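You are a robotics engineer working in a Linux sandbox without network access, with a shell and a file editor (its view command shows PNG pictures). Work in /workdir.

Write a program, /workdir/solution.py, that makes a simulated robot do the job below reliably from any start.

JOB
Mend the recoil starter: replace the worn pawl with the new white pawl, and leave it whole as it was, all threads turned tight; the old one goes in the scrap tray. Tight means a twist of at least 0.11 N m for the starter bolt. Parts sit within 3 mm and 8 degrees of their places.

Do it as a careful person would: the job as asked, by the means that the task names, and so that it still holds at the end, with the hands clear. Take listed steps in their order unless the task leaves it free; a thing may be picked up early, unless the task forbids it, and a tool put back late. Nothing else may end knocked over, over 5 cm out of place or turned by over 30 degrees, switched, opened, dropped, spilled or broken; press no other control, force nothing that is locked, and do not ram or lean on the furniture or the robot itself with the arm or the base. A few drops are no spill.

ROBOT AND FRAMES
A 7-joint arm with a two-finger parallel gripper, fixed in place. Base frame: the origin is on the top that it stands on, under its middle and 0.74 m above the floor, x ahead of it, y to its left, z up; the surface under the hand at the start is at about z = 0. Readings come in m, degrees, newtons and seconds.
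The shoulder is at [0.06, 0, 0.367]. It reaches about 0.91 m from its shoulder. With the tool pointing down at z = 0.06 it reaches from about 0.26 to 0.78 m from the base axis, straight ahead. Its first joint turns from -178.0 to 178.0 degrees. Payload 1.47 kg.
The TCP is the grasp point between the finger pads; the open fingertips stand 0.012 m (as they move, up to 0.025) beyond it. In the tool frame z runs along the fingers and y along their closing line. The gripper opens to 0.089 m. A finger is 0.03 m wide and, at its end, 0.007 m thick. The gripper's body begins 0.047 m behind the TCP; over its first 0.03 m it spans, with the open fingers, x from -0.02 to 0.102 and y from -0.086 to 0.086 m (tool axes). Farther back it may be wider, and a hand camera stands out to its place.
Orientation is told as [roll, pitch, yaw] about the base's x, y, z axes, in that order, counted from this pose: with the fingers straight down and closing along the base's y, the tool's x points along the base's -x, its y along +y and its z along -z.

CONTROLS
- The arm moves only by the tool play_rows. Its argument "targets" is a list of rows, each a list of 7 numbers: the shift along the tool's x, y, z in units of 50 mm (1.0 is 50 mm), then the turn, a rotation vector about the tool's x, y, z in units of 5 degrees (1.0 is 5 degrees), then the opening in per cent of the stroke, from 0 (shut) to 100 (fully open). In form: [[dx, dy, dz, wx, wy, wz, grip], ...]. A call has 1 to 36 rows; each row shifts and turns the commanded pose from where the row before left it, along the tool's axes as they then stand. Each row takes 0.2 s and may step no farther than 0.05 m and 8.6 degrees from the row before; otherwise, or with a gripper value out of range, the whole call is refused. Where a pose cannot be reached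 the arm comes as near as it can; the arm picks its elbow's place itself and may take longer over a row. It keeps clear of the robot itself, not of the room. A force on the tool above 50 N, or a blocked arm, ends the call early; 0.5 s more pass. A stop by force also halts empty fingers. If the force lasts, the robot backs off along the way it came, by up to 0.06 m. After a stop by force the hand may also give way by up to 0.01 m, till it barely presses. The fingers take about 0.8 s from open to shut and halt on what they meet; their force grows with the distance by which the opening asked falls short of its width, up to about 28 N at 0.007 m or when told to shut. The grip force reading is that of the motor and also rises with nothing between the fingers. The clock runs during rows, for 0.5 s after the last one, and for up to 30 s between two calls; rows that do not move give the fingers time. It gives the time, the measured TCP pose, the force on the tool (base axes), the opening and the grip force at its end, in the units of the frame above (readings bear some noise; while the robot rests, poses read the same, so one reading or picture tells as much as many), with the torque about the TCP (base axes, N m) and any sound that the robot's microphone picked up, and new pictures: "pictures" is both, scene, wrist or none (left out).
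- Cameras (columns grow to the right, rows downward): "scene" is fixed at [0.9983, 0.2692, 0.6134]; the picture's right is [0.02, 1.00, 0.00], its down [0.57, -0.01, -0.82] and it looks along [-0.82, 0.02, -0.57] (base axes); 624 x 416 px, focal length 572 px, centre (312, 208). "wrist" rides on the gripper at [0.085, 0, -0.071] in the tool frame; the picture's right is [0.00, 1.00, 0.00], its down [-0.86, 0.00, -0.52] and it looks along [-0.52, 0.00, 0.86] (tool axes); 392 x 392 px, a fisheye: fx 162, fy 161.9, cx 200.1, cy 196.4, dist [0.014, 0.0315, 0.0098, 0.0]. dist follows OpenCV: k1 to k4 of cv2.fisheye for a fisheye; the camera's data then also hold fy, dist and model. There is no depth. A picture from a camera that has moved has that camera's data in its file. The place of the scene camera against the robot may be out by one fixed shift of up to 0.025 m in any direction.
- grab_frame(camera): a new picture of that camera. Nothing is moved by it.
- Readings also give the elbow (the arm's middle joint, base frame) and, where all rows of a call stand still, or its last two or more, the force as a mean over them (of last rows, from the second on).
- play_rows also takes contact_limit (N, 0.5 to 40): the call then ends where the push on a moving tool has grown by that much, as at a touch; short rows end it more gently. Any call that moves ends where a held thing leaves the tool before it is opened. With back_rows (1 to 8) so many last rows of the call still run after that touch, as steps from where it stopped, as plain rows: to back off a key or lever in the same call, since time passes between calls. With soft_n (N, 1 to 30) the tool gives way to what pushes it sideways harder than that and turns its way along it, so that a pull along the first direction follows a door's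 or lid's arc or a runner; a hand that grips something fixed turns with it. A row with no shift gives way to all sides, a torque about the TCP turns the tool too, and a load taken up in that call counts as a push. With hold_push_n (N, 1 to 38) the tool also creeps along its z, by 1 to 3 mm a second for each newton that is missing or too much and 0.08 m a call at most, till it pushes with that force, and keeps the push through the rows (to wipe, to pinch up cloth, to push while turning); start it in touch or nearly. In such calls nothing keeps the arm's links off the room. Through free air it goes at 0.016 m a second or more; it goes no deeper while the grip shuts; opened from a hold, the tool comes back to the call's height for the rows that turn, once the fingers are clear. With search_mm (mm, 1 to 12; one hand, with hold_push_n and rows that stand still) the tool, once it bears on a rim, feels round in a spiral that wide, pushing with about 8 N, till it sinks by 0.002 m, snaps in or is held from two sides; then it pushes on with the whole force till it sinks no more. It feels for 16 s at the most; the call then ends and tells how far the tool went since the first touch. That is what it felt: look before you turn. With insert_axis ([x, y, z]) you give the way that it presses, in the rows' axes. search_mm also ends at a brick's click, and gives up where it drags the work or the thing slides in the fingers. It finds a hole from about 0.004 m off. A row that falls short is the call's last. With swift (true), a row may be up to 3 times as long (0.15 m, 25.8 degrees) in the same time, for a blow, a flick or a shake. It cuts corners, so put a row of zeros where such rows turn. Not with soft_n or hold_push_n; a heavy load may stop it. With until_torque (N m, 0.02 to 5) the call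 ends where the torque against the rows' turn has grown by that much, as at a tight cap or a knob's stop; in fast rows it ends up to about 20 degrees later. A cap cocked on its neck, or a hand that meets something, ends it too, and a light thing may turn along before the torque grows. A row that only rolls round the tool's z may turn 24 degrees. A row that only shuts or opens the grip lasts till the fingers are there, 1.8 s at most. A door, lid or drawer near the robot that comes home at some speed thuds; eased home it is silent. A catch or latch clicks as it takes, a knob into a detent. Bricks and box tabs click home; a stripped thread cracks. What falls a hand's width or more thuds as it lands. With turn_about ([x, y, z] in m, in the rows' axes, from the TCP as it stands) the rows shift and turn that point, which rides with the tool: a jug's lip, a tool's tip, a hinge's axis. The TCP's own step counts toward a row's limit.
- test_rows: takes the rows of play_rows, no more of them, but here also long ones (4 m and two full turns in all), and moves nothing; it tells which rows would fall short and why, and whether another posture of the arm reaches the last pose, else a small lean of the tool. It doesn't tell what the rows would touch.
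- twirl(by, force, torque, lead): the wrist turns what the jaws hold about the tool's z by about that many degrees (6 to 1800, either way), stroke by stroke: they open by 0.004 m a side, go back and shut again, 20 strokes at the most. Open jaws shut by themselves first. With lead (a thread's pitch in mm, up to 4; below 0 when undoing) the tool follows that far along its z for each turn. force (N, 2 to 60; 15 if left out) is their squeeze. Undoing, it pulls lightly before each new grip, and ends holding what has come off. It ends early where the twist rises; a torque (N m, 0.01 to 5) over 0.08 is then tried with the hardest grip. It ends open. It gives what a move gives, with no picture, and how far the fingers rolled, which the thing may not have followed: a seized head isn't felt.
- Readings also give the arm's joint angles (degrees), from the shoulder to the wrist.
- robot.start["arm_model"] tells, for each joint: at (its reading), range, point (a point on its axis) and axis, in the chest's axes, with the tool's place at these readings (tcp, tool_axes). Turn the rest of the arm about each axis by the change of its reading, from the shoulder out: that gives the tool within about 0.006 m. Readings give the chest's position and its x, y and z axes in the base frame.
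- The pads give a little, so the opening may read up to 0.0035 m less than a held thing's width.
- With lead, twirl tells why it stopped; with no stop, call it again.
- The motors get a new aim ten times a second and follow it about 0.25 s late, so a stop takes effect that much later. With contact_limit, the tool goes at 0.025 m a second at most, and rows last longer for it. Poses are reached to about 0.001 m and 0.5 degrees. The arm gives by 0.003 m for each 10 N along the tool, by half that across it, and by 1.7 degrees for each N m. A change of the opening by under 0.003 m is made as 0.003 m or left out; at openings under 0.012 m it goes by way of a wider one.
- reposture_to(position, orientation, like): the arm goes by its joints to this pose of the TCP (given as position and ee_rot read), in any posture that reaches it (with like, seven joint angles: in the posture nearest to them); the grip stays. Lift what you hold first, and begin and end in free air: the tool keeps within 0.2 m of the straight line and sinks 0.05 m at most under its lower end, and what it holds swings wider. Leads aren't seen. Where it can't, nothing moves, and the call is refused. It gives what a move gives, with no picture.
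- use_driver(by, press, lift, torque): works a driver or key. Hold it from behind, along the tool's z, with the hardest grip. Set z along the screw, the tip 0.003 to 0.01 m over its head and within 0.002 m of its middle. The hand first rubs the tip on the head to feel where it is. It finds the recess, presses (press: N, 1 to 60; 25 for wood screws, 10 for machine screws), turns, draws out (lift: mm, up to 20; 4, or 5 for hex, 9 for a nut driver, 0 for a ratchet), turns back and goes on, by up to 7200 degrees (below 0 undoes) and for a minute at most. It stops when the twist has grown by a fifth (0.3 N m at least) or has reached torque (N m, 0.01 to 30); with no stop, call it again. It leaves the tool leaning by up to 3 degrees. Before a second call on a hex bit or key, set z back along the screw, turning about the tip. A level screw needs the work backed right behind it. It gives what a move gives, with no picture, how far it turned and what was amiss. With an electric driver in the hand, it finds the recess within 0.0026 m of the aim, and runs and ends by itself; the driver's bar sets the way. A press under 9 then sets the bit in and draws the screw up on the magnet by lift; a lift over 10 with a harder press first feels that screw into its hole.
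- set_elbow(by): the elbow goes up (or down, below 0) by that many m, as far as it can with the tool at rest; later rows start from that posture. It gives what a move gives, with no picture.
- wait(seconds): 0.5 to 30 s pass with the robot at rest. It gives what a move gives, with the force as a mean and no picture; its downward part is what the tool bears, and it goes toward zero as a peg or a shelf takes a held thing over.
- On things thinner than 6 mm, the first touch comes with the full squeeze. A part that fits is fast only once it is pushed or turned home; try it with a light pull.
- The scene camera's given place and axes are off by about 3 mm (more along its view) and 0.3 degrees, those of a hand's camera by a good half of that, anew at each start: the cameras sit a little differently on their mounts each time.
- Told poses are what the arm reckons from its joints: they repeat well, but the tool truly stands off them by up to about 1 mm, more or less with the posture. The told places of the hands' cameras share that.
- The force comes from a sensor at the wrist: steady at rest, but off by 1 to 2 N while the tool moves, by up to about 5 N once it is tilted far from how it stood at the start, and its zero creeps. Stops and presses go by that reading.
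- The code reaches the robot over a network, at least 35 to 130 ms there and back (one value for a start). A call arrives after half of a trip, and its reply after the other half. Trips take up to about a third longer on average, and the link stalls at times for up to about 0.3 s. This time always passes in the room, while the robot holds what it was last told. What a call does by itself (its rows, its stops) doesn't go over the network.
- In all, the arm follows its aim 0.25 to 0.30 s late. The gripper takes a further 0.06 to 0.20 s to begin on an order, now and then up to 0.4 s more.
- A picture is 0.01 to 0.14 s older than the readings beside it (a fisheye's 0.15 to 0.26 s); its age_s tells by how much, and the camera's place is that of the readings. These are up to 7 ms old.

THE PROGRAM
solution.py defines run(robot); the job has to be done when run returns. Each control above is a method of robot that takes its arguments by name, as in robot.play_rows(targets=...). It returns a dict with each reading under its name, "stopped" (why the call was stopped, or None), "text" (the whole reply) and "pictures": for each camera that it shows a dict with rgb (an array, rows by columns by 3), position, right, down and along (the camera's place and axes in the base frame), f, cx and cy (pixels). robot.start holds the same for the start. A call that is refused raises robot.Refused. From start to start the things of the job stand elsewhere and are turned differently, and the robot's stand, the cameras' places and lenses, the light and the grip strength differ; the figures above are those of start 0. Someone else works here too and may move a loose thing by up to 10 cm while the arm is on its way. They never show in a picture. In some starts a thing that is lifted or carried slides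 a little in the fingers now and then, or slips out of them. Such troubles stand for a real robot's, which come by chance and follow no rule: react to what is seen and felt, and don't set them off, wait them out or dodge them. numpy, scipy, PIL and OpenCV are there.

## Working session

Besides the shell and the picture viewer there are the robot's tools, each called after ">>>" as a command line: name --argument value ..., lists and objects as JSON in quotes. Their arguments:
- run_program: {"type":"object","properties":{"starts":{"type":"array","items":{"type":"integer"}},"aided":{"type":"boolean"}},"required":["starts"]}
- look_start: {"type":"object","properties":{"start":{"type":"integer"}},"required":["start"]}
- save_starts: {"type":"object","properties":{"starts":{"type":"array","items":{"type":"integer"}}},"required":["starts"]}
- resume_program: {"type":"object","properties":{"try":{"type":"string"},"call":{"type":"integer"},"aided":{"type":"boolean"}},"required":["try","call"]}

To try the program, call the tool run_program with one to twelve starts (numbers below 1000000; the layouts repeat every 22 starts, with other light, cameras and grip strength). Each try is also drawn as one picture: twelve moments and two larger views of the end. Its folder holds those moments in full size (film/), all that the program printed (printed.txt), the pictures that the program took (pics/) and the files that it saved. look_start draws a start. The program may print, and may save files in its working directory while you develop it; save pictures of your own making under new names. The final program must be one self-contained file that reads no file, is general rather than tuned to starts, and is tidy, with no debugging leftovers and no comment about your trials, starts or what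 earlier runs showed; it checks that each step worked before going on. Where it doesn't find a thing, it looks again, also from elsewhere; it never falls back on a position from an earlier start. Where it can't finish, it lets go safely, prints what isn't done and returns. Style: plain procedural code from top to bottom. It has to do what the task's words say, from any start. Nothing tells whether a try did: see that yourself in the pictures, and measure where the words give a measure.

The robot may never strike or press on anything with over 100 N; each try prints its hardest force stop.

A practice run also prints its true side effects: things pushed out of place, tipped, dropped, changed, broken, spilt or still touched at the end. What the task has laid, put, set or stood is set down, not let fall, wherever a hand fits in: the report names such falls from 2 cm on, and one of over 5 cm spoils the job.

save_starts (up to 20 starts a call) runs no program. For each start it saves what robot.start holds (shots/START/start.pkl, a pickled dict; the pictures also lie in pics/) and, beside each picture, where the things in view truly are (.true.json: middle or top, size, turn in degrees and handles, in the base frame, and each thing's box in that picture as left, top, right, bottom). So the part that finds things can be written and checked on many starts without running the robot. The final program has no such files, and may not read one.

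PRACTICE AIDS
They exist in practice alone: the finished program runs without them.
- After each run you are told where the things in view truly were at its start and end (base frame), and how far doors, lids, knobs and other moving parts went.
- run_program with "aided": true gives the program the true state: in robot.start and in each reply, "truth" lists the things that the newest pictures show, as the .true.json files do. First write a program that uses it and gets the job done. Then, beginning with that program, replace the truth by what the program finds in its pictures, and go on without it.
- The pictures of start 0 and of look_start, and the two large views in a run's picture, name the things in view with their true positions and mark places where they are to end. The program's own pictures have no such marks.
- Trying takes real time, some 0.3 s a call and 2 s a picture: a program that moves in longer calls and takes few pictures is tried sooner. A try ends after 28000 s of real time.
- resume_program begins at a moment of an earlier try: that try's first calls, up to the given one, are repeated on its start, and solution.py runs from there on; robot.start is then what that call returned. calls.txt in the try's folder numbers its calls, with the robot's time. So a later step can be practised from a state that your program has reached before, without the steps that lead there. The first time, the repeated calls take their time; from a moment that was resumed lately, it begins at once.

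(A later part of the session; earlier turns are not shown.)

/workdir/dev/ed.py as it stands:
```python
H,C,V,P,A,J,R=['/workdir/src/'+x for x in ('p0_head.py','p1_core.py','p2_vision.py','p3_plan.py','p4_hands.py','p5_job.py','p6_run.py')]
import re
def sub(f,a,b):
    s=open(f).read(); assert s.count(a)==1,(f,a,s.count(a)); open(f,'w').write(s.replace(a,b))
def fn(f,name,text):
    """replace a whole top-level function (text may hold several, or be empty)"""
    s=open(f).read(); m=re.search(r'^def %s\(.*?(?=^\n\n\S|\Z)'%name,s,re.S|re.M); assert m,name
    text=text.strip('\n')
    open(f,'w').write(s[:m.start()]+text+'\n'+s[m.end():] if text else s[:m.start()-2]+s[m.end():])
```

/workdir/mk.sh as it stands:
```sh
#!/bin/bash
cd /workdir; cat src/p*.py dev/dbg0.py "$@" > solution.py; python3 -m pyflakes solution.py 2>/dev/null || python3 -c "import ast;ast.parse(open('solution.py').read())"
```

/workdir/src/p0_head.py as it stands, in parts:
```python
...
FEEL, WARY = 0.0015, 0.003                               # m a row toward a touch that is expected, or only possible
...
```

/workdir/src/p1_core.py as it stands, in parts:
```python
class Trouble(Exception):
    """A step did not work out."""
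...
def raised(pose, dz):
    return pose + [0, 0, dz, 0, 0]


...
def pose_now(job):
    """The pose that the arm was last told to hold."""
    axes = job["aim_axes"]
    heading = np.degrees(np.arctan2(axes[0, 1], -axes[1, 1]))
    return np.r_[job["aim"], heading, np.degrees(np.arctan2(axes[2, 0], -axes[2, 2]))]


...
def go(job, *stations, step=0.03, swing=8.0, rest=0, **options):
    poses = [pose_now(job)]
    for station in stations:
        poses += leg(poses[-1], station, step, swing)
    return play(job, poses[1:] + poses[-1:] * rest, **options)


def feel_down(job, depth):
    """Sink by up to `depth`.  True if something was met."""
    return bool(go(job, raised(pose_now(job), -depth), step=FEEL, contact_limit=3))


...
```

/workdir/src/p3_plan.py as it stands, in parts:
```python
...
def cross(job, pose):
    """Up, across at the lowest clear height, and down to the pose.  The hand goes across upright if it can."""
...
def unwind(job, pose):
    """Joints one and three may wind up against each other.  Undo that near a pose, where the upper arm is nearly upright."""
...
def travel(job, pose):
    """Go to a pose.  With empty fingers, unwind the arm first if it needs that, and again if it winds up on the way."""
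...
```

>>> run_program --starts '[86,1001,1002,1015,1027,1030,1036,1048,1053,1072,1023]' --aided true

```text
start 86: the program ran to its end; ended at 643 s after 313 calls; force stops 0; side effects: none; picture: runs/054_start86/film.png
truly, at the start (base frame, m): recoil starter middle [0.283, 0.202, 0.031], turned -34.0 degrees; white pawl middle [0.246, 0.213, 0.032], turned 146.0 degrees; white pawl middle [0.667, 0.177, 0.011], turned -110.0 degrees; guide plate middle [0.276, 0.207, 0.051], turned -34.0 degrees; brake washer middle [0.276, 0.207, 0.059], turned -34.0 degrees; starter bolt middle [0.276, 0.207, 0.057], turned -34.0 degrees; worn pawl middle [0.307, 0.2, 0.032], turned -34.0 degrees; scrap top [0.627, 0.297, 0.004], turned 8.0 degrees; pawl block middle [0.617, 0.154, 0.008], turned 8.0 degrees
truly, at the end (base frame, m): recoil starter middle [0.283, 0.202, 0.031], turned -33.0 degrees; white pawl middle [0.307, 0.2, 0.032], turned -32.0 degrees; guide plate middle [0.276, 0.206, 0.051], turned -33.0 degrees; brake washer middle [0.276, 0.206, 0.059], turned -34.0 degrees; starter bolt middle [0.276, 0.206, 0.057], turned 49.0 degrees; worn pawl middle [0.626, 0.296, 0.011], turned -63.0 degrees; scrap top [0.627, 0.297, 0.004], turned 8.0 degrees; starter leaflet middle [0.186, 0.461, 0.133], turned 12.0 degrees; pawl block middle [0.617, 0.154, 0.008], turned 8.0 degrees; scrap tray middle [0.627, 0.297, 0.015], turned 8.0 degrees; length of timber middle [-0.119, 0.35, 0.019], turned 95.0 degrees
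The bolt is tightened to 0.20 N m.
The starter is mended.

start 1001: the program ran to its end; ended at 666 s after 306 calls; force stops 0; side effects: none; picture: runs/054_start1001/film.png
truly, at the start (base frame, m): recoil starter middle [0.367, 0.055, 0.031], turned -20.0 degrees; white pawl middle [0.739, 0.06, 0.011], turned -110.0 degrees; guide plate middle [0.359, 0.058, 0.051], turned -20.0 degrees; brake washer middle [0.359, 0.058, 0.059], turned -20.0 degrees; starter bolt middle [0.359, 0.058, 0.057], turned -20.0 degrees; pawl block middle [0.659, 0.03, 0.008], turned -1.0 degrees; scrap tray middle [0.691, 0.17, 0.015], turned -1.0 degrees
truly, at the end (base frame, m): recoil starter middle [0.366, 0.055, 0.031], turned -19.0 degrees; white pawl middle [0.39, 0.059, 0.032], turned -18.0 degrees; guide plate middle [0.359, 0.057, 0.051], turned -20.0 degrees; brake washer middle [0.359, 0.058, 0.059], turned -19.0 degrees; starter bolt middle [0.359, 0.058, 0.057], turned 94.0 degrees; worn pawl middle [0.691, 0.185, 0.01], turned 9.0 degrees; scrap top [0.691, 0.17, 0.004], turned -1.0 degrees; pawl block middle [0.659, 0.03, 0.008], turned -1.0 degrees; starter leaflet middle [0.471, 0.413, 0.133], turned 0.0 degrees; scrap tray middle [0.691, 0.17, 0.015], turned -1.0 degrees
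The bolt is tightened to 0.18 N m.
The starter is mended.

start 1002: the program ran to its end; ended at 655 s after 314 calls; force stops 0; side effects: none; picture: runs/054_start1002/film.png
truly, at the start (base frame, m): recoil starter middle [0.383, 0.119, 0.031], turned -14.0 degrees; white pawl middle [0.525, 0.012, 0.011], turned -130.0 degrees; guide plate middle [0.375, 0.121, 0.051], turned -14.0 degrees; brake washer middle [0.375, 0.121, 0.059], turned -14.0 degrees; starter bolt middle [0.375, 0.121, 0.057], turned -14.0 degrees; worn pawl middle [0.406, 0.126, 0.032], turned -14.0 degrees; scrap top [0.671, 0.172, 0.004], turned -2.0 degrees; pawl block middle [0.636, 0.033, 0.008], turned -2.0 degrees; scrap tray middle [0.671, 0.172, 0.015], turned -2.0 degrees; starter leaflet middle [0.334, 0.363, 0.133], turned -4.0 degrees
truly, at the end (base frame, m): recoil starter middle [0.383, 0.119, 0.031], turned -15.0 degrees; white pawl middle [0.406, 0.125, 0.032], turned -16.0 degrees; guide plate middle [0.376, 0.121, 0.051], turned -16.0 degrees; brake washer middle [0.375, 0.121, 0.059], turned -16.0 degrees; starter bolt middle [0.375, 0.121, 0.057], turned 102.0 degrees; worn pawl middle [0.674, 0.172, 0.011], turned -74.0 degrees; scrap top [0.671, 0.172, 0.004], turned -2.0 degrees; starter leaflet middle [0.334, 0.363, 0.133], turned -4.0 degrees; pawl block middle [0.637, 0.034, 0.008], turned -2.0 degrees; scrap tray middle [0.671, 0.172, 0.015], turned -2.0 degrees
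The bolt is tightened to 0.17 N m.
The starter is mended.

start 1015: the program ran to its end; ended at 676 s after 323 calls; force stops 0; side effects: none; picture: runs/054_start1015/film.png
truly, at the start (base frame, m): recoil starter middle [0.409, 0.254, 0.031], turned 164.0 degrees; white pawl middle [0.37, 0.124, 0.011], turned 69.0 degrees; guide plate middle [0.417, 0.251, 0.051], turned 164.0 degrees; brake washer middle [0.417, 0.251, 0.059], turned 164.0 degrees; starter bolt middle [0.417, 0.251, 0.057], turned 164.0 degrees; worn pawl middle [0.386, 0.248, 0.032], turned 164.0 degrees; scrap top [0.182, 0.207, 0.004], turned 88.0 degrees; starter leaflet middle [0.39, -0.128, 0.133], turned 160.0 degrees; length of timber middle [0.758, -0.081, 0.019], turned -96.0 degrees
truly, at the end (base frame, m): recoil starter middle [0.409, 0.254, 0.031], turned 163.0 degrees; white pawl middle [0.448, 0.255, 0.032], turned -16.0 degrees; guide plate middle [0.417, 0.252, 0.051], turned 163.0 degrees; brake washer middle [0.417, 0.251, 0.059], turned 162.0 degrees; starter bolt middle [0.416, 0.251, 0.057], turned -61.0 degrees; worn pawl middle [0.185, 0.201, 0.01], turned -167.0 degrees; scrap top [0.182, 0.207, 0.004], turned 88.0 degrees; scrap tray middle [0.182, 0.207, 0.015], turned 88.0 degrees; pawl block middle [0.077, 0.26, 0.008], turned 177.0 degrees; starter leaflet middle [0.39, -0.128, 0.133], turned 160.0 degrees
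The bolt is tightened to 0.17 N m.
The starter is mended.

start 1027: the program ran to its end; ended at 653 s after 310 calls; force stops 0; side effects: none; picture: runs/054_start1027/film.png
truly, at the start (base frame, m): recoil starter middle [0.334, 0.089, 0.031], turned 3.0 degrees; white pawl middle [0.298, 0.075, 0.032], turned -177.0 degrees; white pawl middle [0.498, -0.085, 0.006], turned 100.0 degrees; guide plate middle [0.326, 0.088, 0.051], turned 3.0 degrees; brake washer middle [0.326, 0.088, 0.059], turned 3.0 degrees; starter bolt middle [0.326, 0.088, 0.057], turned 3.0 degrees; worn pawl middle [0.355, 0.101, 0.032], turned 3.0 degrees; scrap top [0.665, 0.133, 0.004], turned -5.0 degrees; pawl block middle [0.532, -0.056, 0.008], turned -13.0 degrees; scrap tray middle [0.665, 0.133, 0.015], turned -5.0 degrees
truly, at the end (base frame, m): recoil starter middle [0.334, 0.089, 0.031], turned 2.0 degrees; white pawl middle [0.355, 0.102, 0.032], turned 3.0 degrees; guide plate middle [0.327, 0.089, 0.051], turned 2.0 degrees; brake washer middle [0.327, 0.089, 0.059], turned -1.0 degrees; starter bolt middle [0.326, 0.089, 0.057], turned 103.0 degrees; worn pawl middle [0.664, 0.148, 0.01], turned 6.0 degrees; scrap top [0.665, 0.133, 0.004], turned -5.0 degrees; pawl block middle [0.532, -0.055, 0.008], turned -13.0 degrees; starter leaflet middle [0.314, 0.403, 0.133], turned 1.0 degrees; scrap tray middle [0.665, 0.133, 0.015], turned -5.0 degrees
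washer slipped from the fingers
The bolt is tightened to 0.17 N m.
The starter is mended.

start 1030: the program ran to its end; ended at 686 s after 327 calls; force stops 0; side effects: none; picture: runs/054_start1030/film.png
truly, at the start (base frame, m): recoil starter middle [0.371, 0.163, 0.031], turned 80.0 degrees; white pawl middle [0.376, 0.125, 0.032], turned -100.0 degrees; white pawl middle [0.572, 0.278, 0.011], turned 111.0 degrees; guide plate middle [0.369, 0.155, 0.051], turned 80.0 degrees; brake washer middle [0.369, 0.155, 0.059], turned 80.0 degrees; starter bolt middle [0.369, 0.155, 0.057], turned 80.0 degrees; scrap top [0.586, 0.341, 0.004], turned 14.0 degrees; pawl block middle [0.592, 0.198, 0.008], turned 14.0 degrees; scrap tray middle [0.586, 0.341, 0.015], turned 14.0 degrees
truly, at the end (base frame, m): recoil starter middle [0.371, 0.164, 0.031], turned 80.0 degrees; guide plate middle [0.37, 0.155, 0.051], turned 71.0 degrees; brake washer middle [0.37, 0.156, 0.059], turned 79.0 degrees; starter bolt middle [0.37, 0.156, 0.057], turned 171.0 degrees; worn pawl middle [0.585, 0.339, 0.011], turned 123.0 degrees; scrap top [0.586, 0.341, 0.004], turned 14.0 degrees; pawl block middle [0.592, 0.197, 0.008], turned 14.0 degrees; scrap tray middle [0.586, 0.341, 0.015], turned 14.0 degrees; starter leaflet middle [0.24, 0.505, 0.133], turned 19.0 degrees
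plate slipped from the fingers
The bolt is tightened to 0.18 N m.
The starter is mended.

start 1036: the program ran to its end; ended at 651 s after 302 calls; force stops 0; side effects: none; picture: runs/054_start1036/film.png
truly, at the start (base frame, m): recoil starter middle [0.305, 0.154, 0.031], turned -7.0 degrees; white pawl middle [0.589, 0.101, 0.011], turned 150.0 degrees; guide plate middle [0.297, 0.156, 0.051], turned -7.0 degrees; brake washer middle [0.297, 0.156, 0.059], turned -7.0 degrees; starter bolt middle [0.297, 0.156, 0.057], turned -7.0 degrees; worn pawl middle [0.328, 0.164, 0.032], turned -7.0 degrees; scrap top [0.598, 0.297, 0.004], turned 11.0 degrees; pawl block middle [0.596, 0.154, 0.008], turned 11.0 degrees; scrap tray middle [0.598, 0.297, 0.015], turned 11.0 degrees; starter leaflet middle [0.281, 0.461, 0.133], turned 27.0 degrees
truly, at the end (base frame, m): recoil starter middle [0.307, 0.155, 0.031], turned -8.0 degrees; white pawl middle [0.329, 0.164, 0.032], turned -8.0 degrees; guide plate middle [0.299, 0.157, 0.051], turned -9.0 degrees; brake washer middle [0.299, 0.156, 0.059], turned -9.0 degrees; starter bolt middle [0.299, 0.156, 0.057], turned 113.0 degrees; worn pawl middle [0.601, 0.297, 0.011], turned -59.0 degrees; scrap top [0.598, 0.297, 0.004], turned 11.0 degrees; starter leaflet middle [0.281, 0.461, 0.133], turned 27.0 degrees; pawl block middle [0.596, 0.154, 0.008], turned 11.0 degrees; scrap tray middle [0.598, 0.297, 0.015], turned 11.0 degrees
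The bolt is tightened to 0.17 N m.
The starter is mended.

start 1048: the program ran to its end; ended at 707 s after 332 calls; force stops 0; side effects: none; picture: runs/054_start1048/film.png
truly, at the start (base frame, m): recoil starter middle [0.313, 0.152, 0.031], turned 84.0 degrees; white pawl middle [0.473, 0.03, 0.011], turned -176.0 degrees; guide plate middle [0.312, 0.144, 0.051], turned 84.0 degrees; brake washer middle [0.312, 0.144, 0.059], turned 84.0 degrees; starter bolt middle [0.312, 0.144, 0.057], turned 84.0 degrees; scrap top [0.625, 0.277, 0.004], turned 8.0 degrees; pawl block middle [0.615, 0.134, 0.008], turned 8.0 degrees; scrap tray middle [0.625, 0.277, 0.015], turned 8.0 degrees
truly, at the end (base frame, m): recoil starter middle [0.312, 0.152, 0.031], turned 85.0 degrees; white pawl middle [0.321, 0.114, 0.032], turned -95.0 degrees; guide plate middle [0.311, 0.144, 0.051], turned 85.0 degrees; brake washer middle [0.311, 0.144, 0.059], turned 84.0 degrees; starter bolt middle [0.311, 0.143, 0.057], turned 159.0 degrees; worn pawl middle [0.627, 0.265, 0.01], turned -158.0 degrees; scrap top [0.625, 0.277, 0.004], turned 8.0 degrees; pawl block middle [0.616, 0.134, 0.008], turned 9.0 degrees; starter leaflet middle [0.317, 0.483, 0.133], turned 10.0 degrees; scrap tray middle [0.625, 0.277, 0.015], turned 8.0 degrees
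plate slipped from the fingers
The bolt is tightened to 0.20 N m.
The starter is mended.

start 1053: the program ran to its end; ended at 680 s after 316 calls; force stops 0; side effects: none; picture: runs/054_start1053/film.png
truly, at the start (base frame, m): recoil starter middle [0.251, -0.116, 0.031], turned -51.0 degrees; white pawl middle [0.106, -0.294, 0.011], turned -124.0 degrees; guide plate middle [0.246, -0.109, 0.051], turned -51.0 degrees; brake washer middle [0.246, -0.109, 0.059], turned -51.0 degrees; starter bolt middle [0.246, -0.109, 0.057], turned -51.0 degrees; scrap top [0.419, -0.28, 0.004], turned -56.0 degrees; starter leaflet middle [0.421, 0.041, 0.133], turned -56.0 degrees; scrap tray middle [0.419, -0.28, 0.015], turned -56.0 degrees; pawl block middle [0.286, -0.333, 0.008], turned -56.0 degrees
truly, at the end (base frame, m): recoil starter middle [0.249, -0.118, 0.031], turned -51.0 degrees; white pawl middle [0.271, -0.126, 0.032], turned -51.0 degrees; guide plate middle [0.244, -0.112, 0.051], turned -51.0 degrees; brake washer middle [0.244, -0.111, 0.059], turned -52.0 degrees; starter bolt middle [0.244, -0.111, 0.057], turned 50.0 degrees; worn pawl middle [0.42, -0.282, 0.011], turned -126.0 degrees; scrap top [0.419, -0.28, 0.004], turned -56.0 degrees; starter leaflet middle [0.421, 0.041, 0.133], turned -56.0 degrees; pawl block middle [0.286, -0.333, 0.008], turned -56.0 degrees; scrap tray middle [0.419, -0.28, 0.015], turned -56.0 degrees
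pawl is not in the fingers
The bolt is tightened to 0.20 N m.
The starter is mended.

start 1072: the program ran to its end; ended at 689 s after 313 calls; force stops 0; side effects: none; picture: runs/054_start1072/film.png
truly, at the start (base frame, m): recoil starter middle [0.253, -0.161, 0.031], turned -80.0 degrees; white pawl middle [0.41, -0.34, 0.011], turned 152.0 degrees; guide plate middle [0.252, -0.153, 0.051], turned -80.0 degrees; brake washer middle [0.252, -0.153, 0.059], turned -80.0 degrees; starter bolt middle [0.252, -0.153, 0.057], turned -80.0 degrees; scrap top [0.592, -0.328, 0.004], turned -45.0 degrees; starter leaflet middle [0.545, 0.039, 0.133], turned -53.0 degrees; scrap tray middle [0.592, -0.328, 0.015], turned -45.0 degrees; pawl block middle [0.472, -0.407, 0.008], turned -45.0 degrees
truly, at the end (base frame, m): recoil starter middle [0.252, -0.163, 0.031], turned -80.0 degrees; white pawl middle [0.268, -0.181, 0.032], turned -80.0 degrees; guide plate middle [0.252, -0.154, 0.051], turned -80.0 degrees; brake washer middle [0.251, -0.155, 0.059], turned -81.0 degrees; starter bolt middle [0.251, -0.154, 0.057], turned 44.0 degrees; worn pawl middle [0.594, -0.329, 0.011], turned -122.0 degrees; scrap top [0.592, -0.328, 0.004], turned -45.0 degrees; starter leaflet middle [0.545, 0.039, 0.133], turned -53.0 degrees; pawl block middle [0.473, -0.407, 0.008], turned -44.0 degrees; scrap tray middle [0.592, -0.328, 0.015], turned -45.0 degrees
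The bolt is tightened to 0.18 N m.
The starter is mended.

start 1023: the program ran to its end; ended at 631 s after 299 calls; force stops 0; side effects: none; picture: runs/054_start1023/film.png
truly, at the start (base frame, m): recoil starter middle [0.367, 0.055, 0.031], turned -20.0 degrees; white pawl middle [0.328, 0.057, 0.032], turned 160.0 degrees; white pawl middle [0.739, 0.06, 0.011], turned -110.0 degrees; guide plate middle [0.359, 0.058, 0.051], turned -20.0 degrees; brake washer middle [0.359, 0.058, 0.059], turned -20.0 degrees; starter bolt middle [0.359, 0.058, 0.057], turned -20.0 degrees; scrap top [0.691, 0.17, 0.004], turned -1.0 degrees; pawl block middle [0.659, 0.03, 0.008], turned -1.0 degrees
truly, at the end (base frame, m): recoil starter middle [0.367, 0.055, 0.031], turned -20.0 degrees; white pawl middle [0.391, 0.059, 0.032], turned -20.0 degrees; guide plate middle [0.36, 0.058, 0.051], turned -20.0 degrees; brake washer middle [0.359, 0.058, 0.059], turned -21.0 degrees; starter bolt middle [0.359, 0.058, 0.057], turned 96.0 degrees; worn pawl middle [0.691, 0.169, 0.011], turned -74.0 degrees; scrap top [0.691, 0.17, 0.004], turned -1.0 degrees; pawl block middle [0.659, 0.03, 0.008], turned -1.0 degrees; starter leaflet middle [0.471, 0.413, 0.133], turned 0.0 degrees; scrap tray middle [0.691, 0.17, 0.015], turned -1.0 degrees
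The bolt is tightened to 0.18 N m.
The starter is mended.
```

```bash
cd /workdir; ./lq 054_start1053 "not in the fingers" 22 16 1 150; echo ------; ./lq 046_start61 "does not go" 4 12 1 150
```

```text
REPOSTURE [-64. -9. 43. 174. 27. 14. 102.] [-48. -8. 22. 175. 14. 13. 111.] None dev xy 1 z 0..1
#28 recognise tray . [0.316 -0.194 0. ] 0.5500
 = recognise [0.4199 -0.2803 0. 124.4099 0. ]
#28 recognise block . [0.316 -0.194 0. ] 0.5500
 = recognise [0.2874 -0.3344 0. 304.2065 0. ]
 T recoil starter [0.251 -0.116 0.031] -51.0 0 [0.0 0.061]
STEP lay_pawl_ready call 28
#28 find pawl None
 #30 play 54.3 [0.1718 -0.3219 0.1001] [156.8 0. ] F [-0.1 0.1 0.0] w 0.0888 q [-74 7 2 155 -1 18 133] 
 #31 play[8] 55.1 [0.1719 -0.3216 0.0988] [156.7 0. ] F [0.1 0.0 -0.1] w 0.0888 q [-73 8 2 155 -1 17 133] 
#32 recognise pawl . [0.094 -0.288 0.006 45. 0. ] 0.1400
 = recognise [0.107 -0.2947 0.006 57.0003 180. ]
 = find [0.107 -0.2947 0.006 57.0003 180. ]
#32 choose_station pawl
 #33 set_opening 57.5 [0.1719 -0.3217 0.0988] [156.7 0. ] F [0.1 0.0 -0.3] w 0.0244 q [-73 8 2 155 -1 17 133] 
 #34 play 63.7 [0.1107 -0.2967 0.0991] [-33. -15.] F [-0.2 0.1 0.0] w 0.0244 q [-93 7 17 153 -23 33 -23] 
 #35 play[8] 66.7 [0.1109 -0.2972 0.0629] [-33. -15.] F [-0.1 0.0 0.2] w 0.0244 q [-91 16 12 151 -31 28 -16] 
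#35 take pawl [0.107 -0.2947 0.006 57.0003 180. ] [0.1105 -0.2971 0.0281 327.0003 -15. ] 0.0120
 #36 play[3] 72.4 [0.1114 -0.2981 0.028] [-33. -15.] F [0.2 0.1 0.4] w 0.0244 q [-87 24 7 149 -38 23 -10] stopped in row 26
 #37 play 73.2 [0.1112 -0.2981 0.029] [-33. -15.] F [0.0 0.2 0.0] w 0.0244 q [-88 23 8 149 -38 23 -10] 
#37 shut_on pawl [0.107 -0.2947 0.0059 57.0003 180. ] 0.0120
 #38 set_opening 74.4 [0.1112 -0.298 0.029] [-33. -15.] F [0.0 0.2 0.0] w 0.0 q [-88 23 8 149 -38 23 -10] 
PRINT Trying again: the pawl is not in the fingers
#38 free_hand
 #39 set_opening 75.9 [0.1112 -0.298 0.0289] [-33. -15.] F [-0.1 0.2 -0.1] w 0.0081 q [-88 23 8 149 -38 23 -10] 
 #40 play[8] 78.8 [0.1117 -0.297 0.0884] [-33. -15.] F [-0.2 0.0 0.0] w 0.0081 q [-91 10 14 153 -25 31 -21] 
#40 gather pawl
 #41 set_opening 80.4 [0.111 -0.2975 0.088] [-33. -15.] F [-0.4 0.2 0.0] w 0.0888 q [-91 10 14 153 -25 31 -21] 
#41 locate pawl
 #42 play 83.8 [0.0571 -0.2681 0.1288] [2. 0.] F [-0.1 -0.2 0.0] w 0.0888 q [-90 -12 -1 170 0 22 -93] 
 #44 play 85.7 [-0.0201 -0.2803 0.1288] [1. 0.] F [0.0 -0.2 0.1] w 0.0888 q [-96 -7 -11 165 -4 22 -104] 
 #46 play 87.8 [0.0376 -0.374 0.1291] [24.2 -0. ] F [-0.2 0.1 0.0] w 0.0888 q [-87 6 -6 149 2 25 -119] 
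#47 spot_fallen pawl . [0.107 -0.2947 0.006 57.0003 180. ]
 T white pawl [0.177 -0.321 0.011] -124.0 180 [0.0 0.022]
 = spot_fallen ([0.1781 -0.3203 0.016 56.6749 180. ] 0.5459)
 #48 play 97.3 [0.1366 -0.3452 0.1293] [54.5 0. ] F [-0.2 0.1 0.1] w 0.0888 q [-79 3 2 153 0 24 -132] 
 #50 play 99.2 [0.0908 -0.4081 0.1289] [57.7 0. ] F [0.0 0.2 0.0] w 0.0888 q [-84 11 -2 142 1 27 -144] 
 #52 play 101.3 [0.1817 -0.4281 0.1284] [68.6 0. ] F [-0.2 0.0 0.0] w 0.0888 q [-77 16 3 134 -2 30 -141] 
#53 spot_fallen pawl . [0.1781 -0.3203 0.016 56.6749 180. ]
------
 #261 play 509.0 [0.2934 0.1204 0.0963] [48. 0.] F [0.3 0.5 -1.8] w 0.0239 q [16 -2 12 170 4 12 -24] 
 #262 play[3] 510.9 [0.2934 0.1209 0.0899] [48. 0.] F [-0.7 0.4 2.1] w 0.0239 q [15 0 12 170 2 10 -22] stopped in row 7
 #263 play 512.5 [0.3 0.1241 0.0971] [48. 0.] F [-0.1 0.7 -1.9] w 0.0239 q [16 -2 12 169 3 13 -23] 
 #264 play[3] 514.5 [0.3002 0.1246 0.0899] [48. 0.] F [0.2 1.0 -1.3] w 0.0239 q [15 1 12 169 0 11 -21] stopped in row 7
PRINT Trying again: the plate does not go into its place
#264 free_hand
 #265 play[5] 516.1 [0.2997 0.1244 0.1097] [48. 0.] F [0.2 0.4 -1.6] w 0.0239 q [16 -6 12 169 5 16 -24] 
#265 park
#265 set_down [0.4063 0.2802 0.0309 38.9815 -0.3003]
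 #266 play 519.1 [0.4064 0.2807 0.1048] [39. -0.3] F [0.2 0.5 -1.6] w 0.0239 q [25 21 13 134 -10 27 7] 
 #267 play[8] 523.5 [0.4056 0.2806 0.0522] [39. -0.3] F [0.2 0.5 -1.3] w 0.0239 q [28 29 10 132 -13 20 10] 
 #268 play[3] 527.7 [0.4063 0.2802 0.0289] [39. -0.3] F [0.4 0.5 -0.6] w 0.0239 q [29 33 8 131 -15 17 10] stopped in row 18
#268 let_go
 #269 set_opening 528.9 [0.4063 0.2802 0.0288] [39. -0.3] F [0.6 0.5 -0.8] w 0.0356 q [29 33 8 131 -15 17 10] 
 #270 play 530.0 [0.4057 0.28 0.0537] [39. -0.3] F [-0.1 0.4 -0.9] w 0.0356 q [28 29 10 132 -13 20 10] 
 #271 play[8] 533.1 [0.4064 0.2802 0.1139] [39. -0.3] F [-0.2 0.7 -0.8] w 0.0356 q [25 19 14 134 -9 28 6] 
#271 gather plate
```

```bash
cd /workdir && grep -n " H plate\|fit_in" runs/046_start61/log.txt | cut -c1-170; grep -n " H bolt\|fit_in\|does not go" runs/046_start57/log.txt | cut -c1-170; cat dev/pecks.py; python3 dev/pecks.py 054; python3 dev/pecks.py 046
```

```text
143:#117 fit_in [0.6575 0.0803 0.0682 8.8201 0.    ] 0.0110
249:#175 fit_in [  0.3191   0.1669   0.0662 407.9996 -25.    ] 0.0063
279:    H plate [ 0.2964  0.1235  0.0819 48.4968  0.199 ] [([0.296, 0.123, 0.088], 48.0, 0)]
281:#192 fit_in [ 0.2966  0.1237  0.0921 48.0344  0.    ] 0.0170
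395:    H plate [0.2968 0.1233 0.0818 8.8    0.2037] [([0.297, 0.123, 0.088], 48.0, 0)]
397:#290 fit_in [ 0.2967  0.1228  0.0915 48.0672  0.    ] 0.0170
427:#308 fit_in [ 0.2967  0.1228  0.0868 18.1697  0.    ] 0.0040
459:#327 fit_in [  0.2968   0.1227   0.1126 147.403    0.    ] 0.0130
146:    H bolt [0.267  0.0731 0.0634 3.5103 0.0865] [([0.268, 0.073, 0.058], 63.0, 0)]
148:#123 fit_in [  0.2661   0.073    0.068  -26.4336  -0.1   ] 0.0110
221:PRINT Trying again: the bolt does not go into its place
298:    H bolt [0.267  0.0736 0.0631 3.591  0.    ] [([0.268, 0.074, 0.057], 171.0, 1)]
300:#256 fit_in [ 0.2715  0.0731  0.07    3.6723 -6.    ] 0.0110
411:#320 fit_in [  0.3504  -0.372    0.0657 403.6036 -25.    ] 0.0058
459:#350 fit_in [  0.3229  -0.4146   0.092  -46.1588   0.    ] 0.0170
525:#393 fit_in [  0.3239  -0.4155   0.0865 -46.1772   0.    ] 0.0040
572:    H bolt [ 0.3227 -0.4144  0.0976 92.491   0.1367] [([0.323, -0.414, 0.092], -101.0, 1)]
574:#427 fit_in [ 0.3233 -0.4141  0.113  62.4419  0.    ] 0.0130
import re,sys,glob,numpy as np
out={}
for f in sorted(sum([glob.glob('/workdir/runs/%s_start*/log.txt'%r) for r in sys.argv[1:]],[])):
    L=open(f).read().split('\n'); name=None
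    for i,l in enumerate(L):
        m=re.match(r'#\d+ shut_on ([a-z ]+) ',l)
        if m: name=m.group(1).strip()
        m=re.match(r'#\d+ fit_in \[(.*?)\] ([\d.]+)',l)
        if m:
            mouth=np.array(m.group(1).split(),float); P=[]
            for k in L[i+1:]:
                if not k.startswith('    #') or 'set_opening' in k: break
                if 'play[3.0]' in k: P.append(np.array(re.search(r'\] [\d.]+ \[(.*?)\]',k).group(1).split(','),float))
            if not P: continue
            h=np.radians(mouth[3]); R=np.array([[np.cos(h),np.sin(h),0],[-np.sin(h),np.cos(h),0],[0,0,1]])
            d=[(R@(p-mouth[:3])*1000) for p in P]
            out.setdefault(name+m.group(2),[]).append('%s:%d(%.1f %.1f %.1f)'%(f.split('start')[1].split('/')[0],len(P),*d[-1])+('[%.1f %.1f %.1f]'%tuple(d[0]) if len(P)>1 else ''))
for k,v in out.items(): print(k,' '.join(v))
```

```bash
cd /workdir && sed -i "s/'play\[3.0\]'/'play[3]'/" dev/pecks.py && python3 dev/pecks.py 046 054 | cut -c1-1100; sed -n 275,300p runs/046_start61/log.txt | sed 's/err \[[^]]*\]//; s/ q \[[^]]*\]//; s/: the force on.*//; s/  */ /g' | cut -c1-140; echo; sed -n 141,166p runs/046_start57/log.txt | sed 's/err \[[^]]*\]//; s/: the force on.*//; s/  */ /g' | cut -c1-170
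```

```text
bolt0.0110 50:1(-0.5 0.4 -11.1) 51:1(0.0 -0.3 -10.0) 54:1(0.2 -0.4 -11.2) 57:36(9.3 6.0 26.6)[0.7 0.7 16.1] 57:3(-0.1 1.3 -9.7)[1.3 0.2 1.5] 59:1(0.4 -0.2 -10.3) 60:1(0.3 -0.8 -10.7) 61:1(0.0 0.0 -10.8) 62:1(0.2 -0.8 -10.3) 63:1(0.2 -0.3 -10.5) 64:1(0.4 0.4 -11.9) 65:1(0.3 -0.3 -11.1) 1001:1(0.7 0.5 -10.6) 1002:2(0.4 0.6 -10.3)[0.5 1.3 0.5] 1015:1(-0.5 -0.1 -10.4) 1023:1(0.3 0.3 -8.2) 1027:1(0.5 0.5 -10.3) 1030:1(0.3 -0.2 -9.7) 1036:1(0.1 -0.7 -10.7) 1048:1(0.2 -0.7 -11.2) 1053:1(-0.7 -0.3 -11.7) 1072:1(0.1 -0.3 -10.6) 86:1(-0.1 -0.2 -7.5)
pawl0.0068 50:1(0.3 -0.1 -5.6)
plate0.0170 50:1(-0.2 -0.3 -17.4) 51:1(0.5 0.0 -17.5) 54:1(0.7 -0.1 -16.7) 57:1(-0.1 -0.1 -17.3) 59:1(0.6 -0.4 -17.3) 60:1(0.7 0.2 -17.4) 61:36(3.1 -2.1 -2.2)[0.9 -0.1 -0.4] 61:1(-0.3 0.2 -17.0) 62:1(-0.0 -0.4 -17.0) 63:1(0.5 -0.0 -17.5) 64:1(-0.1 0.1 -17.4) 65:1(-0.3 -0.6 -17.3) 1001:4(-0.3 -0.5 -17.8)[0.0 0.3 -1.1] 1002:1(0.4 -0.3 -17.2) 1015:1(0.2 0.1 -17.0) 1023:1(0.4 0.0 -16.9) 1027:1(0.5 -0.3 -17.2) 1030:1(0.4 -0.0 -16.9) 1036:2(0.1 -0.5 -16.8)[0.7 0.5 0.2] 1048:5(1.6 -0.2 -17.0)[0.2 -0.0 0.3] 1053:1(0.0 0.4 -17.2) 1072:3(0.2 0.5 -17.3)[0.5 -0.2 -0.2] 86:1(0.8 0.0 -17.6)
washer0.0040 50:1(0.4 0.1 -4.6) 51:3(-0.3 -0.0 -1.3)[0.4 0.2 -0.4] 54:1(0.5 0.1 -3.8) 57:6(-0.7 0.4 -3.7)[0.2 -0.4 -1.0] 59:1(0.0 -0.5 -4.4) 60:1(-0.1 -0.4 -4.4) 61:1(0.3 0.2 -4.4) 62:1(0.2 0.7 -4.2) 63:1(0.3 -0.3 -3.8) 64:1(0.5 -0.2 -4.5) 65:1(-0.2 -0.5 -4.2) 1001:1(-0.4 0.5 -4.1) 1002:2(-0.2 0.3 -4.1)[-0.4 0.3 -0.9] 1015:6(-0.1 -0.0 -3.6)[0.1 -0.2 -0.7] 1023:1(-0.2 -0.5 -4.0) 1027:4(0.1 -0.6 -3.7)[-0.3 -0.3 -0.6] 1030:1(0.4 -0.1 -4.2) 1036:1(-0.1 0.2 -4.6) 1048:1(-0.3 0.3 -4.7) 1053:5(1.2 0.2 -1.3)[1.3 -0.1 -0.4] 1072:4(-0.3 -0.0 -1.3)[0.2 -0.2 -0.5] 86:3(0.2 0.7 -3.8)[0.0 0.1 -0.6]
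bolt0.0130 50:1(-0.2 0.4 -13.4) 51:1(0.2 0.2 -14.0) 54:1(0.4 0.3 -13.6) 57:1(0.2 0.0 -13.6) 59:1(0.5 0.5 -13.6) 60:1(0.1 0.6 -13.5) 61:1(0.5 0.4 -13.8) 62:1(0.3 0.3 -13.6) 63:1(-0.4 0.2 -14.1) 64:1(0.4 0.6 -13.3) 65:1(-0.8 0.5 -13.6) 1001:1(0.5 0.3 -14.1) 1002:2(0.2 0.7 -13.8)[0.0 0.1 -2.6] 1015:2(0.4 0.1 -13.7)[0.1 -0.3 -2.0] 1023:1(0.7 0.6 -13.5) 1027:1(0.1 0.1 -13.6) 1030:1(0.6 -0.3 -13.6) 1036:1(0.5 0.3 -13.5) 1048:3(0.5 1.1 -12.8)[-0.2 0.1 -1.5] 1053:2(0.3 0.2 -13.9)[-0.1 -0.2 -2.3] 1072:1(0.0 0.0 -13.6) 86:1(0.2 0.6 -9.2)
pawl0.0058 51:1(0.1 -0.4 -4.9) 57:1(0.1 -0.1 -5.1) 60:2(-0.2 0.0 -4.7)[-0.5 0.4 -2.6] 65:1(-0.3 -0.5 -4.6) 86:1(-0.3 -0.3 -3.7)
pawl0.0052 54:1(0.0 0.0 -4.2)
pawl0.0059 59:1(0.2 -0.5 -5.1) 1072:3(0.2 0.3 -4.6)[-0.1 -0.1 -1.1]
pawl0.0063 61:1(0.3 0.1 -4.7) 1015:3(0.2 0.2 -5.1)[-0.1 -0.8 -1.5]
pawl0.0051 62:1(0.2 -0.2 -4.0)
pawl0.0055 63:1(-0.3 -0.4 -4.3)
pawl0.0056 64:1(0.6 -0.1 -4.3) 1036:1(-0.1 -0.1 -4.3)
pawl0.0065 1001:1(-0.1 -0.1 -5.1)
pawl0.0070 1002:3(0.4 0.3 -5.4)[0.5 -0.2 -1.6]
pawl0.0066 1023:4(0.3 -0.3 -5.0)[0.1 0.0 -1.2]
pawl0.0049 1027:1(0.1 0.1 -3.5)
pawl0.0053 1030:1(-0.1 0.3 -4.1)
pawl0.0050 1048:1(-0.4 0.1 -4.2)
pawl0.0060 1053:1(0.0 0.0 -5.0)
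 #189 set_opening 396.1 [0.4064, 0.2799, 0.0309] [39. 0.] F [0.0, 0.6, -0.3] M -0.02 w 0.0239 
 #190 play[5] 397.2 [0.4063, 0.28, 0.046] [39. 0.] F [-0.2, 0.7, -1.9] M 0.0 w 0.0239 
#190 hover starter <lambda>
 #191 play 400.7 [0.2965, 0.1238, 0.1128] [48. -0.] F [0.2, 0.8, -1.5] M -0.01 w 0.0239 
 H plate [ 0.2964 0.1235 0.0819 48.4968 0.199 ] [([0.296, 0.123, 0.088], 48.0, 0)]
 = hover [ 0.2965 0.1235 0.0002 408.0672 0. ]
#192 fit_in [ 0.2966 0.1237 0.0921 48.0344 0. ] 0.0170
 #193 play[4] 402.8 [0.2971, 0.124, 0.0961] [48. 0.] F [0.4, 0.5, -1.1] M -0.01 w 0.0239 
 #194 play[3] 404.4 [0.2973, 0.1243, 0.0917] [48. 0.] F [-0.1, 0.5, -1.0] M 0.0 w 0.0239 stopped in row 5
 #195 play 405.6 [0.297, 0.1243, 0.0959] [48. 0.] F [0.0, 0.9, -1.6] M 0.0 w 0.0239 
 #196 play[3] 407.3 [0.297, 0.1238, 0.0912] [48. 0.] F [0.3, 0.8, -1.6] M 0.0 w 0.0239 stopped in row 6
 #197 play 408.5 [0.297, 0.1236, 0.0963] [48. 0.] F [-0.2, 0.7, -1.6] M -0.01 w 0.0239 
 #198 play[3] 410.1 [0.2971, 0.1239, 0.0914] [48. 0.] F [0.2, 1.0, -1.3] M 0.0 w 0.0239 stopped in row 5
 #199 play 411.3 [0.297, 0.1236, 0.096] [48. 0.] F [0.2, 0.7, -1.4] M -0.01 w 0.0239 
 #200 play[3] 412.9 [0.2966, 0.123, 0.0916] [48. 0.] F [0.0, 0.5, -1.8] M -0.01 w 0.0239 stopped in row 5
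 #201 play 414.1 [0.2969, 0.1243, 0.0955] [48. 0.] F [0.1, 0.8, -1.0] M -0.01 w 0.0239 
 #202 play[3] 415.8 [0.2968, 0.1242, 0.0909] [48. 0.] F [0.2, 0.5, -1.3] M -0.01 w 0.0239 stopped in row 5
 #203 play 417.1 [0.2958, 0.1236, 0.0969] [48. 0.] F [-0.1, 0.4, -1.4] M -0.01 w 0.0239 
 #204 play[3] 418.8 [0.2956, 0.1235, 0.0918] [48. 0.] F [0.7, 0.4, -1.3] M -0.01 w 0.0239 stopped in row 5
 #205 play 419.9 [0.2979, 0.1234, 0.0959] [48. 0.] F [0.1, 0.8, -1.7] M 0.0 w 0.0239 
 #206 play[3] 421.6 [0.2974, 0.1234, 0.091] [48. 0.] F [-0.2, 0.4, -1.4] M 0.0 w 0.0239 stopped in row 5
 #207 play 422.9 [0.296, 0.1246, 0.0964] [48. 0.] F [-0.1, 0.9, -1.4] M -0.01 w 0.0239 
 #208 play[3] 424.8 [0.2963, 0.1253, 0.0916] [48. 0.] F [0.5, 1.0, -1.0] M 0.0 w 0.0239 stopped in row 6
 #209 play 426.0 [0.296, 0.1218, 0.0961] [48. 0.] F [-0.2, 0.7, -1.7] M -0.01 w 0.0239 
 #210 play[3] 427.6 [0.2962, 0.1225, 0.0915] [48. 0.] F [0.2, 0.8, -1.1] M 0.0 w 0.0239 stopped in row 5
 #211 play 428.8 [0.2979, 0.1241, 0.0967] [48. 0.] F [0.0, 0.7, -1.7] M -0.01 w 0.0239 

 #119 set_opening 255.0 [0.3235, -0.4141, 0.1058] [72.6 0. ] F [0.1, -0.2, -0.3] M -0.01 w 0.014 q [-106, 39, 50, 121, -47, 42, -98] 
 #120 play[5] 256.2 [0.3234, -0.4137, 0.1209] [72.6 0. ] F [0.0, -0.3, -0.4] M -0.01 w 0.014 q [-108, 37, 52, 121, -44, 43, -100] 
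#120 hover block <lambda>
 #121 play 263.0 [0.2665, 0.0732, 0.1059] [-26.5 -0.1] F [0.1, -0.2, -0.1] M -0.01 w 0.014 q [-140, 15, 149, 178, -27, 16, 63] 
 #122 play[8] 264.6 [0.267, 0.0731, 0.0934] [-26.4 -0.1] F [0.0, -0.2, 0.1] M -0.01 w 0.014 q [-138, 9, 148, 178, -26, 11, 62] 
 H bolt [0.267 0.0731 0.0634 3.5103 0.0865] [([0.268, 0.073, 0.058], 63.0, 0)]
 = hover [ 0.2562 0.0663 0. 124.1122 0. ]
#123 fit_in [ 0.2661 0.073 0.068 -26.4336 -0.1 ] 0.0110
 #124 play[4] 266.1 [0.267, 0.0732, 0.0886] [-26.4 -0.1] F [0.1, 0.0, -0.2] M -0.01 w 0.014 q [-136, 7, 147, 178, -24, 9, 62] stopped in row 5: the arm was blocked (arm n
 #125 play[3] 267.6 [0.267, 0.0733, 0.0841] [-26.4 -0.1] F [0.1, -0.2, -0.1] M -0.01 w 0.014 q [-134, 5, 146, 178, -22, 7, 60] stopped in row 5: the arm was blocked (arm 
 #126 play 268.8 [0.2669, 0.0731, 0.086] [-26.4 -0.1] F [0.2, -0.2, -0.1] M -0.01 w 0.014 q [-135, 6, 146, 178, -24, 8, 61] 
 #127 play[3] 269.6 [0.2669, 0.073, 0.086] [-26.4 -0.1] F [0.1, -0.2, 0.0] M -0.01 w 0.014 q [-135, 6, 146, 178, -24, 8, 61] stopped in row 2: the arm was blocked (arm ne
 #128 play 270.8 [0.2667, 0.0741, 0.0883] [-26.4 -0.1] F [0.1, -0.3, -0.1] M -0.01 w 0.014 q [-136, 7, 146, 178, -24, 9, 62] 
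 #129 play[3] 271.9 [0.2662, 0.0741, 0.0858] [-26.4 -0.1] F [0.2, -0.2, -0.2] M -0.01 w 0.014 q [-135, 6, 146, 178, -24, 8, 61] stopped in row 3: the arm was blocked (arm
 #130 play 272.9 [0.2663, 0.074, 0.087] [-26.4 -0.1] F [0.1, -0.2, -0.1] M -0.01 w 0.014 q [-135, 6, 146, 178, -24, 8, 62] stopped in row 3: the arm was blocked (arm near
 #131 play[3] 273.7 [0.2664, 0.074, 0.087] [-26.4 -0.1] F [0.0, -0.3, -0.1] M -0.01 w 0.014 q [-135, 6, 146, 178, -24, 8, 62] stopped in row 2: the arm was blocked (arm n
 #132 play 274.9 [0.2673, 0.073, 0.089] [-26.4 -0.1] F [0.1, -0.2, -0.1] M -0.01 w 0.014 q [-136, 7, 146, 178, -25, 9, 62] 
 #133 play[3] 275.8 [0.2673, 0.073, 0.0885] [-26.4 -0.1] F [0.1, -0.2, -0.2] M -0.01 w 0.014 q [-136, 7, 146, 178, -25, 9, 62] stopped in row 2: the arm was blocked (arm 
 #134 play 276.8 [0.2671, 0.073, 0.0899] [-26.4 -0.1] F [0.3, -0.3, -0.2] M -0.01 w 0.014 q [-136, 7, 146, 178, -26, 10, 62] stopped in row 3: the arm was blocked (arm ne
 #135 play[3] 278.2 [0.267, 0.0729, 0.0861] [-26.4 -0.1] F [0.1, -0.2, -0.1] M -0.01 w 0.014 q [-135, 6, 145, 178, -24, 8, 61] stopped in row 5: the arm was blocked (arm 
 #136 play 279.2 [0.2672, 0.073, 0.0874] [-26.4 -0.1] F [0.2, -0.2, -0.1] M -0.01 w 0.014 q [-135, 6, 146, 178, -25, 8, 62] stopped in row 3: the arm was blocked (arm nea
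 #137 play[3] 280.6 [0.2685, 0.0733, 0.0838] [-26.4 -0.1] F [0.1, -0.1, -0.2] M -0.01 w 0.014 q [-133, 4, 144, 177, -22, 7, 60] stopped in row 5: the arm was blocked (arm
 #138 play 281.8 [0.2683, 0.0733, 0.0857] [-26.4 -0.1] F [0.2, -0.1, -0.2] M -0.01 w 0.014 q [-134, 5, 145, 177, -23, 8, 61] 
 #139 play[3] 283.2 [0.2699, 0.0749, 0.0825] [-26.4 -0.1] F [0.0, -0.1, -0.1] M -0.01 w 0.014 q [-131, 4, 144, 177, -20, 6, 59] stopped in row 5: the arm was blocked (arm
 #140 play 284.2 [0.2702, 0.0746, 0.0837] [-26.4 -0.1] F [0.1, -0.3, -0.1] M -0.02 w 0.014 q [-132, 4, 144, 177, -21, 6, 60] stopped in row 3: the arm was blocked (arm ne
 #141 play[3] 285.0 [0.2702, 0.0746, 0.0837] [-26.4 -0.1] F [0.2, -0.3, -0.1] M -0.02 w 0.014 q [-132, 4, 144, 177, -21, 6, 60] stopped in row 2: the arm was blocked (arm
```

```bash
cd /workdir && python3 - <<'E'
exec(open('/workdir/dev/ed.py').read())
fn(P,'travel','''def travel(job, pose):
    """Go to a pose.  Unwind the arm first if it needs that, and again if it winds up on the way; with a load, only where it is folded."""
    def wound_up():
        angles = job["reply"]["joint angles"]
        return abs(angles[2]) > 80 and "leaflet" in job and (angles[3] > 165 or not job["held"])

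    if wound_up():
        unwind(job, pose)
    cross(job, pose)
    if wound_up():
        unwind(job, pose)
        cross(job, pose)
''')
fn(C,'feel_down','''def feel_down(job, depth):
    """Sink by up to `depth`.  True if something was met."""
    stopped = go(job, raised(pose_now(job), -depth), step=FEEL, contact_limit=3)
    if stopped and "blocked" in stopped:
        raise Trouble("the arm cannot come down here")
    return bool(stopped)
''')
E
grep -n "feel_down" src/*.py; grep -ho "blocked.*" runs/04[3-6]_*/log.txt runs/054_*/log.txt | sort | uniq -c; grep -l blocked runs/04[3-6]_*/log.txt runs/054_*/log.txt; ./mk.sh dev/e0.py && ./ck | tail -1; awk 'length>140' src/*.py | wc -l
```

```text
src/p1_core.py:206:def feel_down(job, depth):
src/p4_hands.py:117:    if not feel_down(job, 0.04):
src/p4_hands.py:150:        feel_down(job, job["aim"][2] - mouth[2] + depth + 0.003)
src/p6_run.py:37:                feel_down(job, job["aim"][2])
      1 blocked (arm near the robot's body); th
     76 blocked (arm near the robot's body); the
      1 blocked (arm near the robot's body); the commanded pose is now the measured one
runs/043_start54/log.txt
runs/046_start57/log.txt
smoke ok
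0
```

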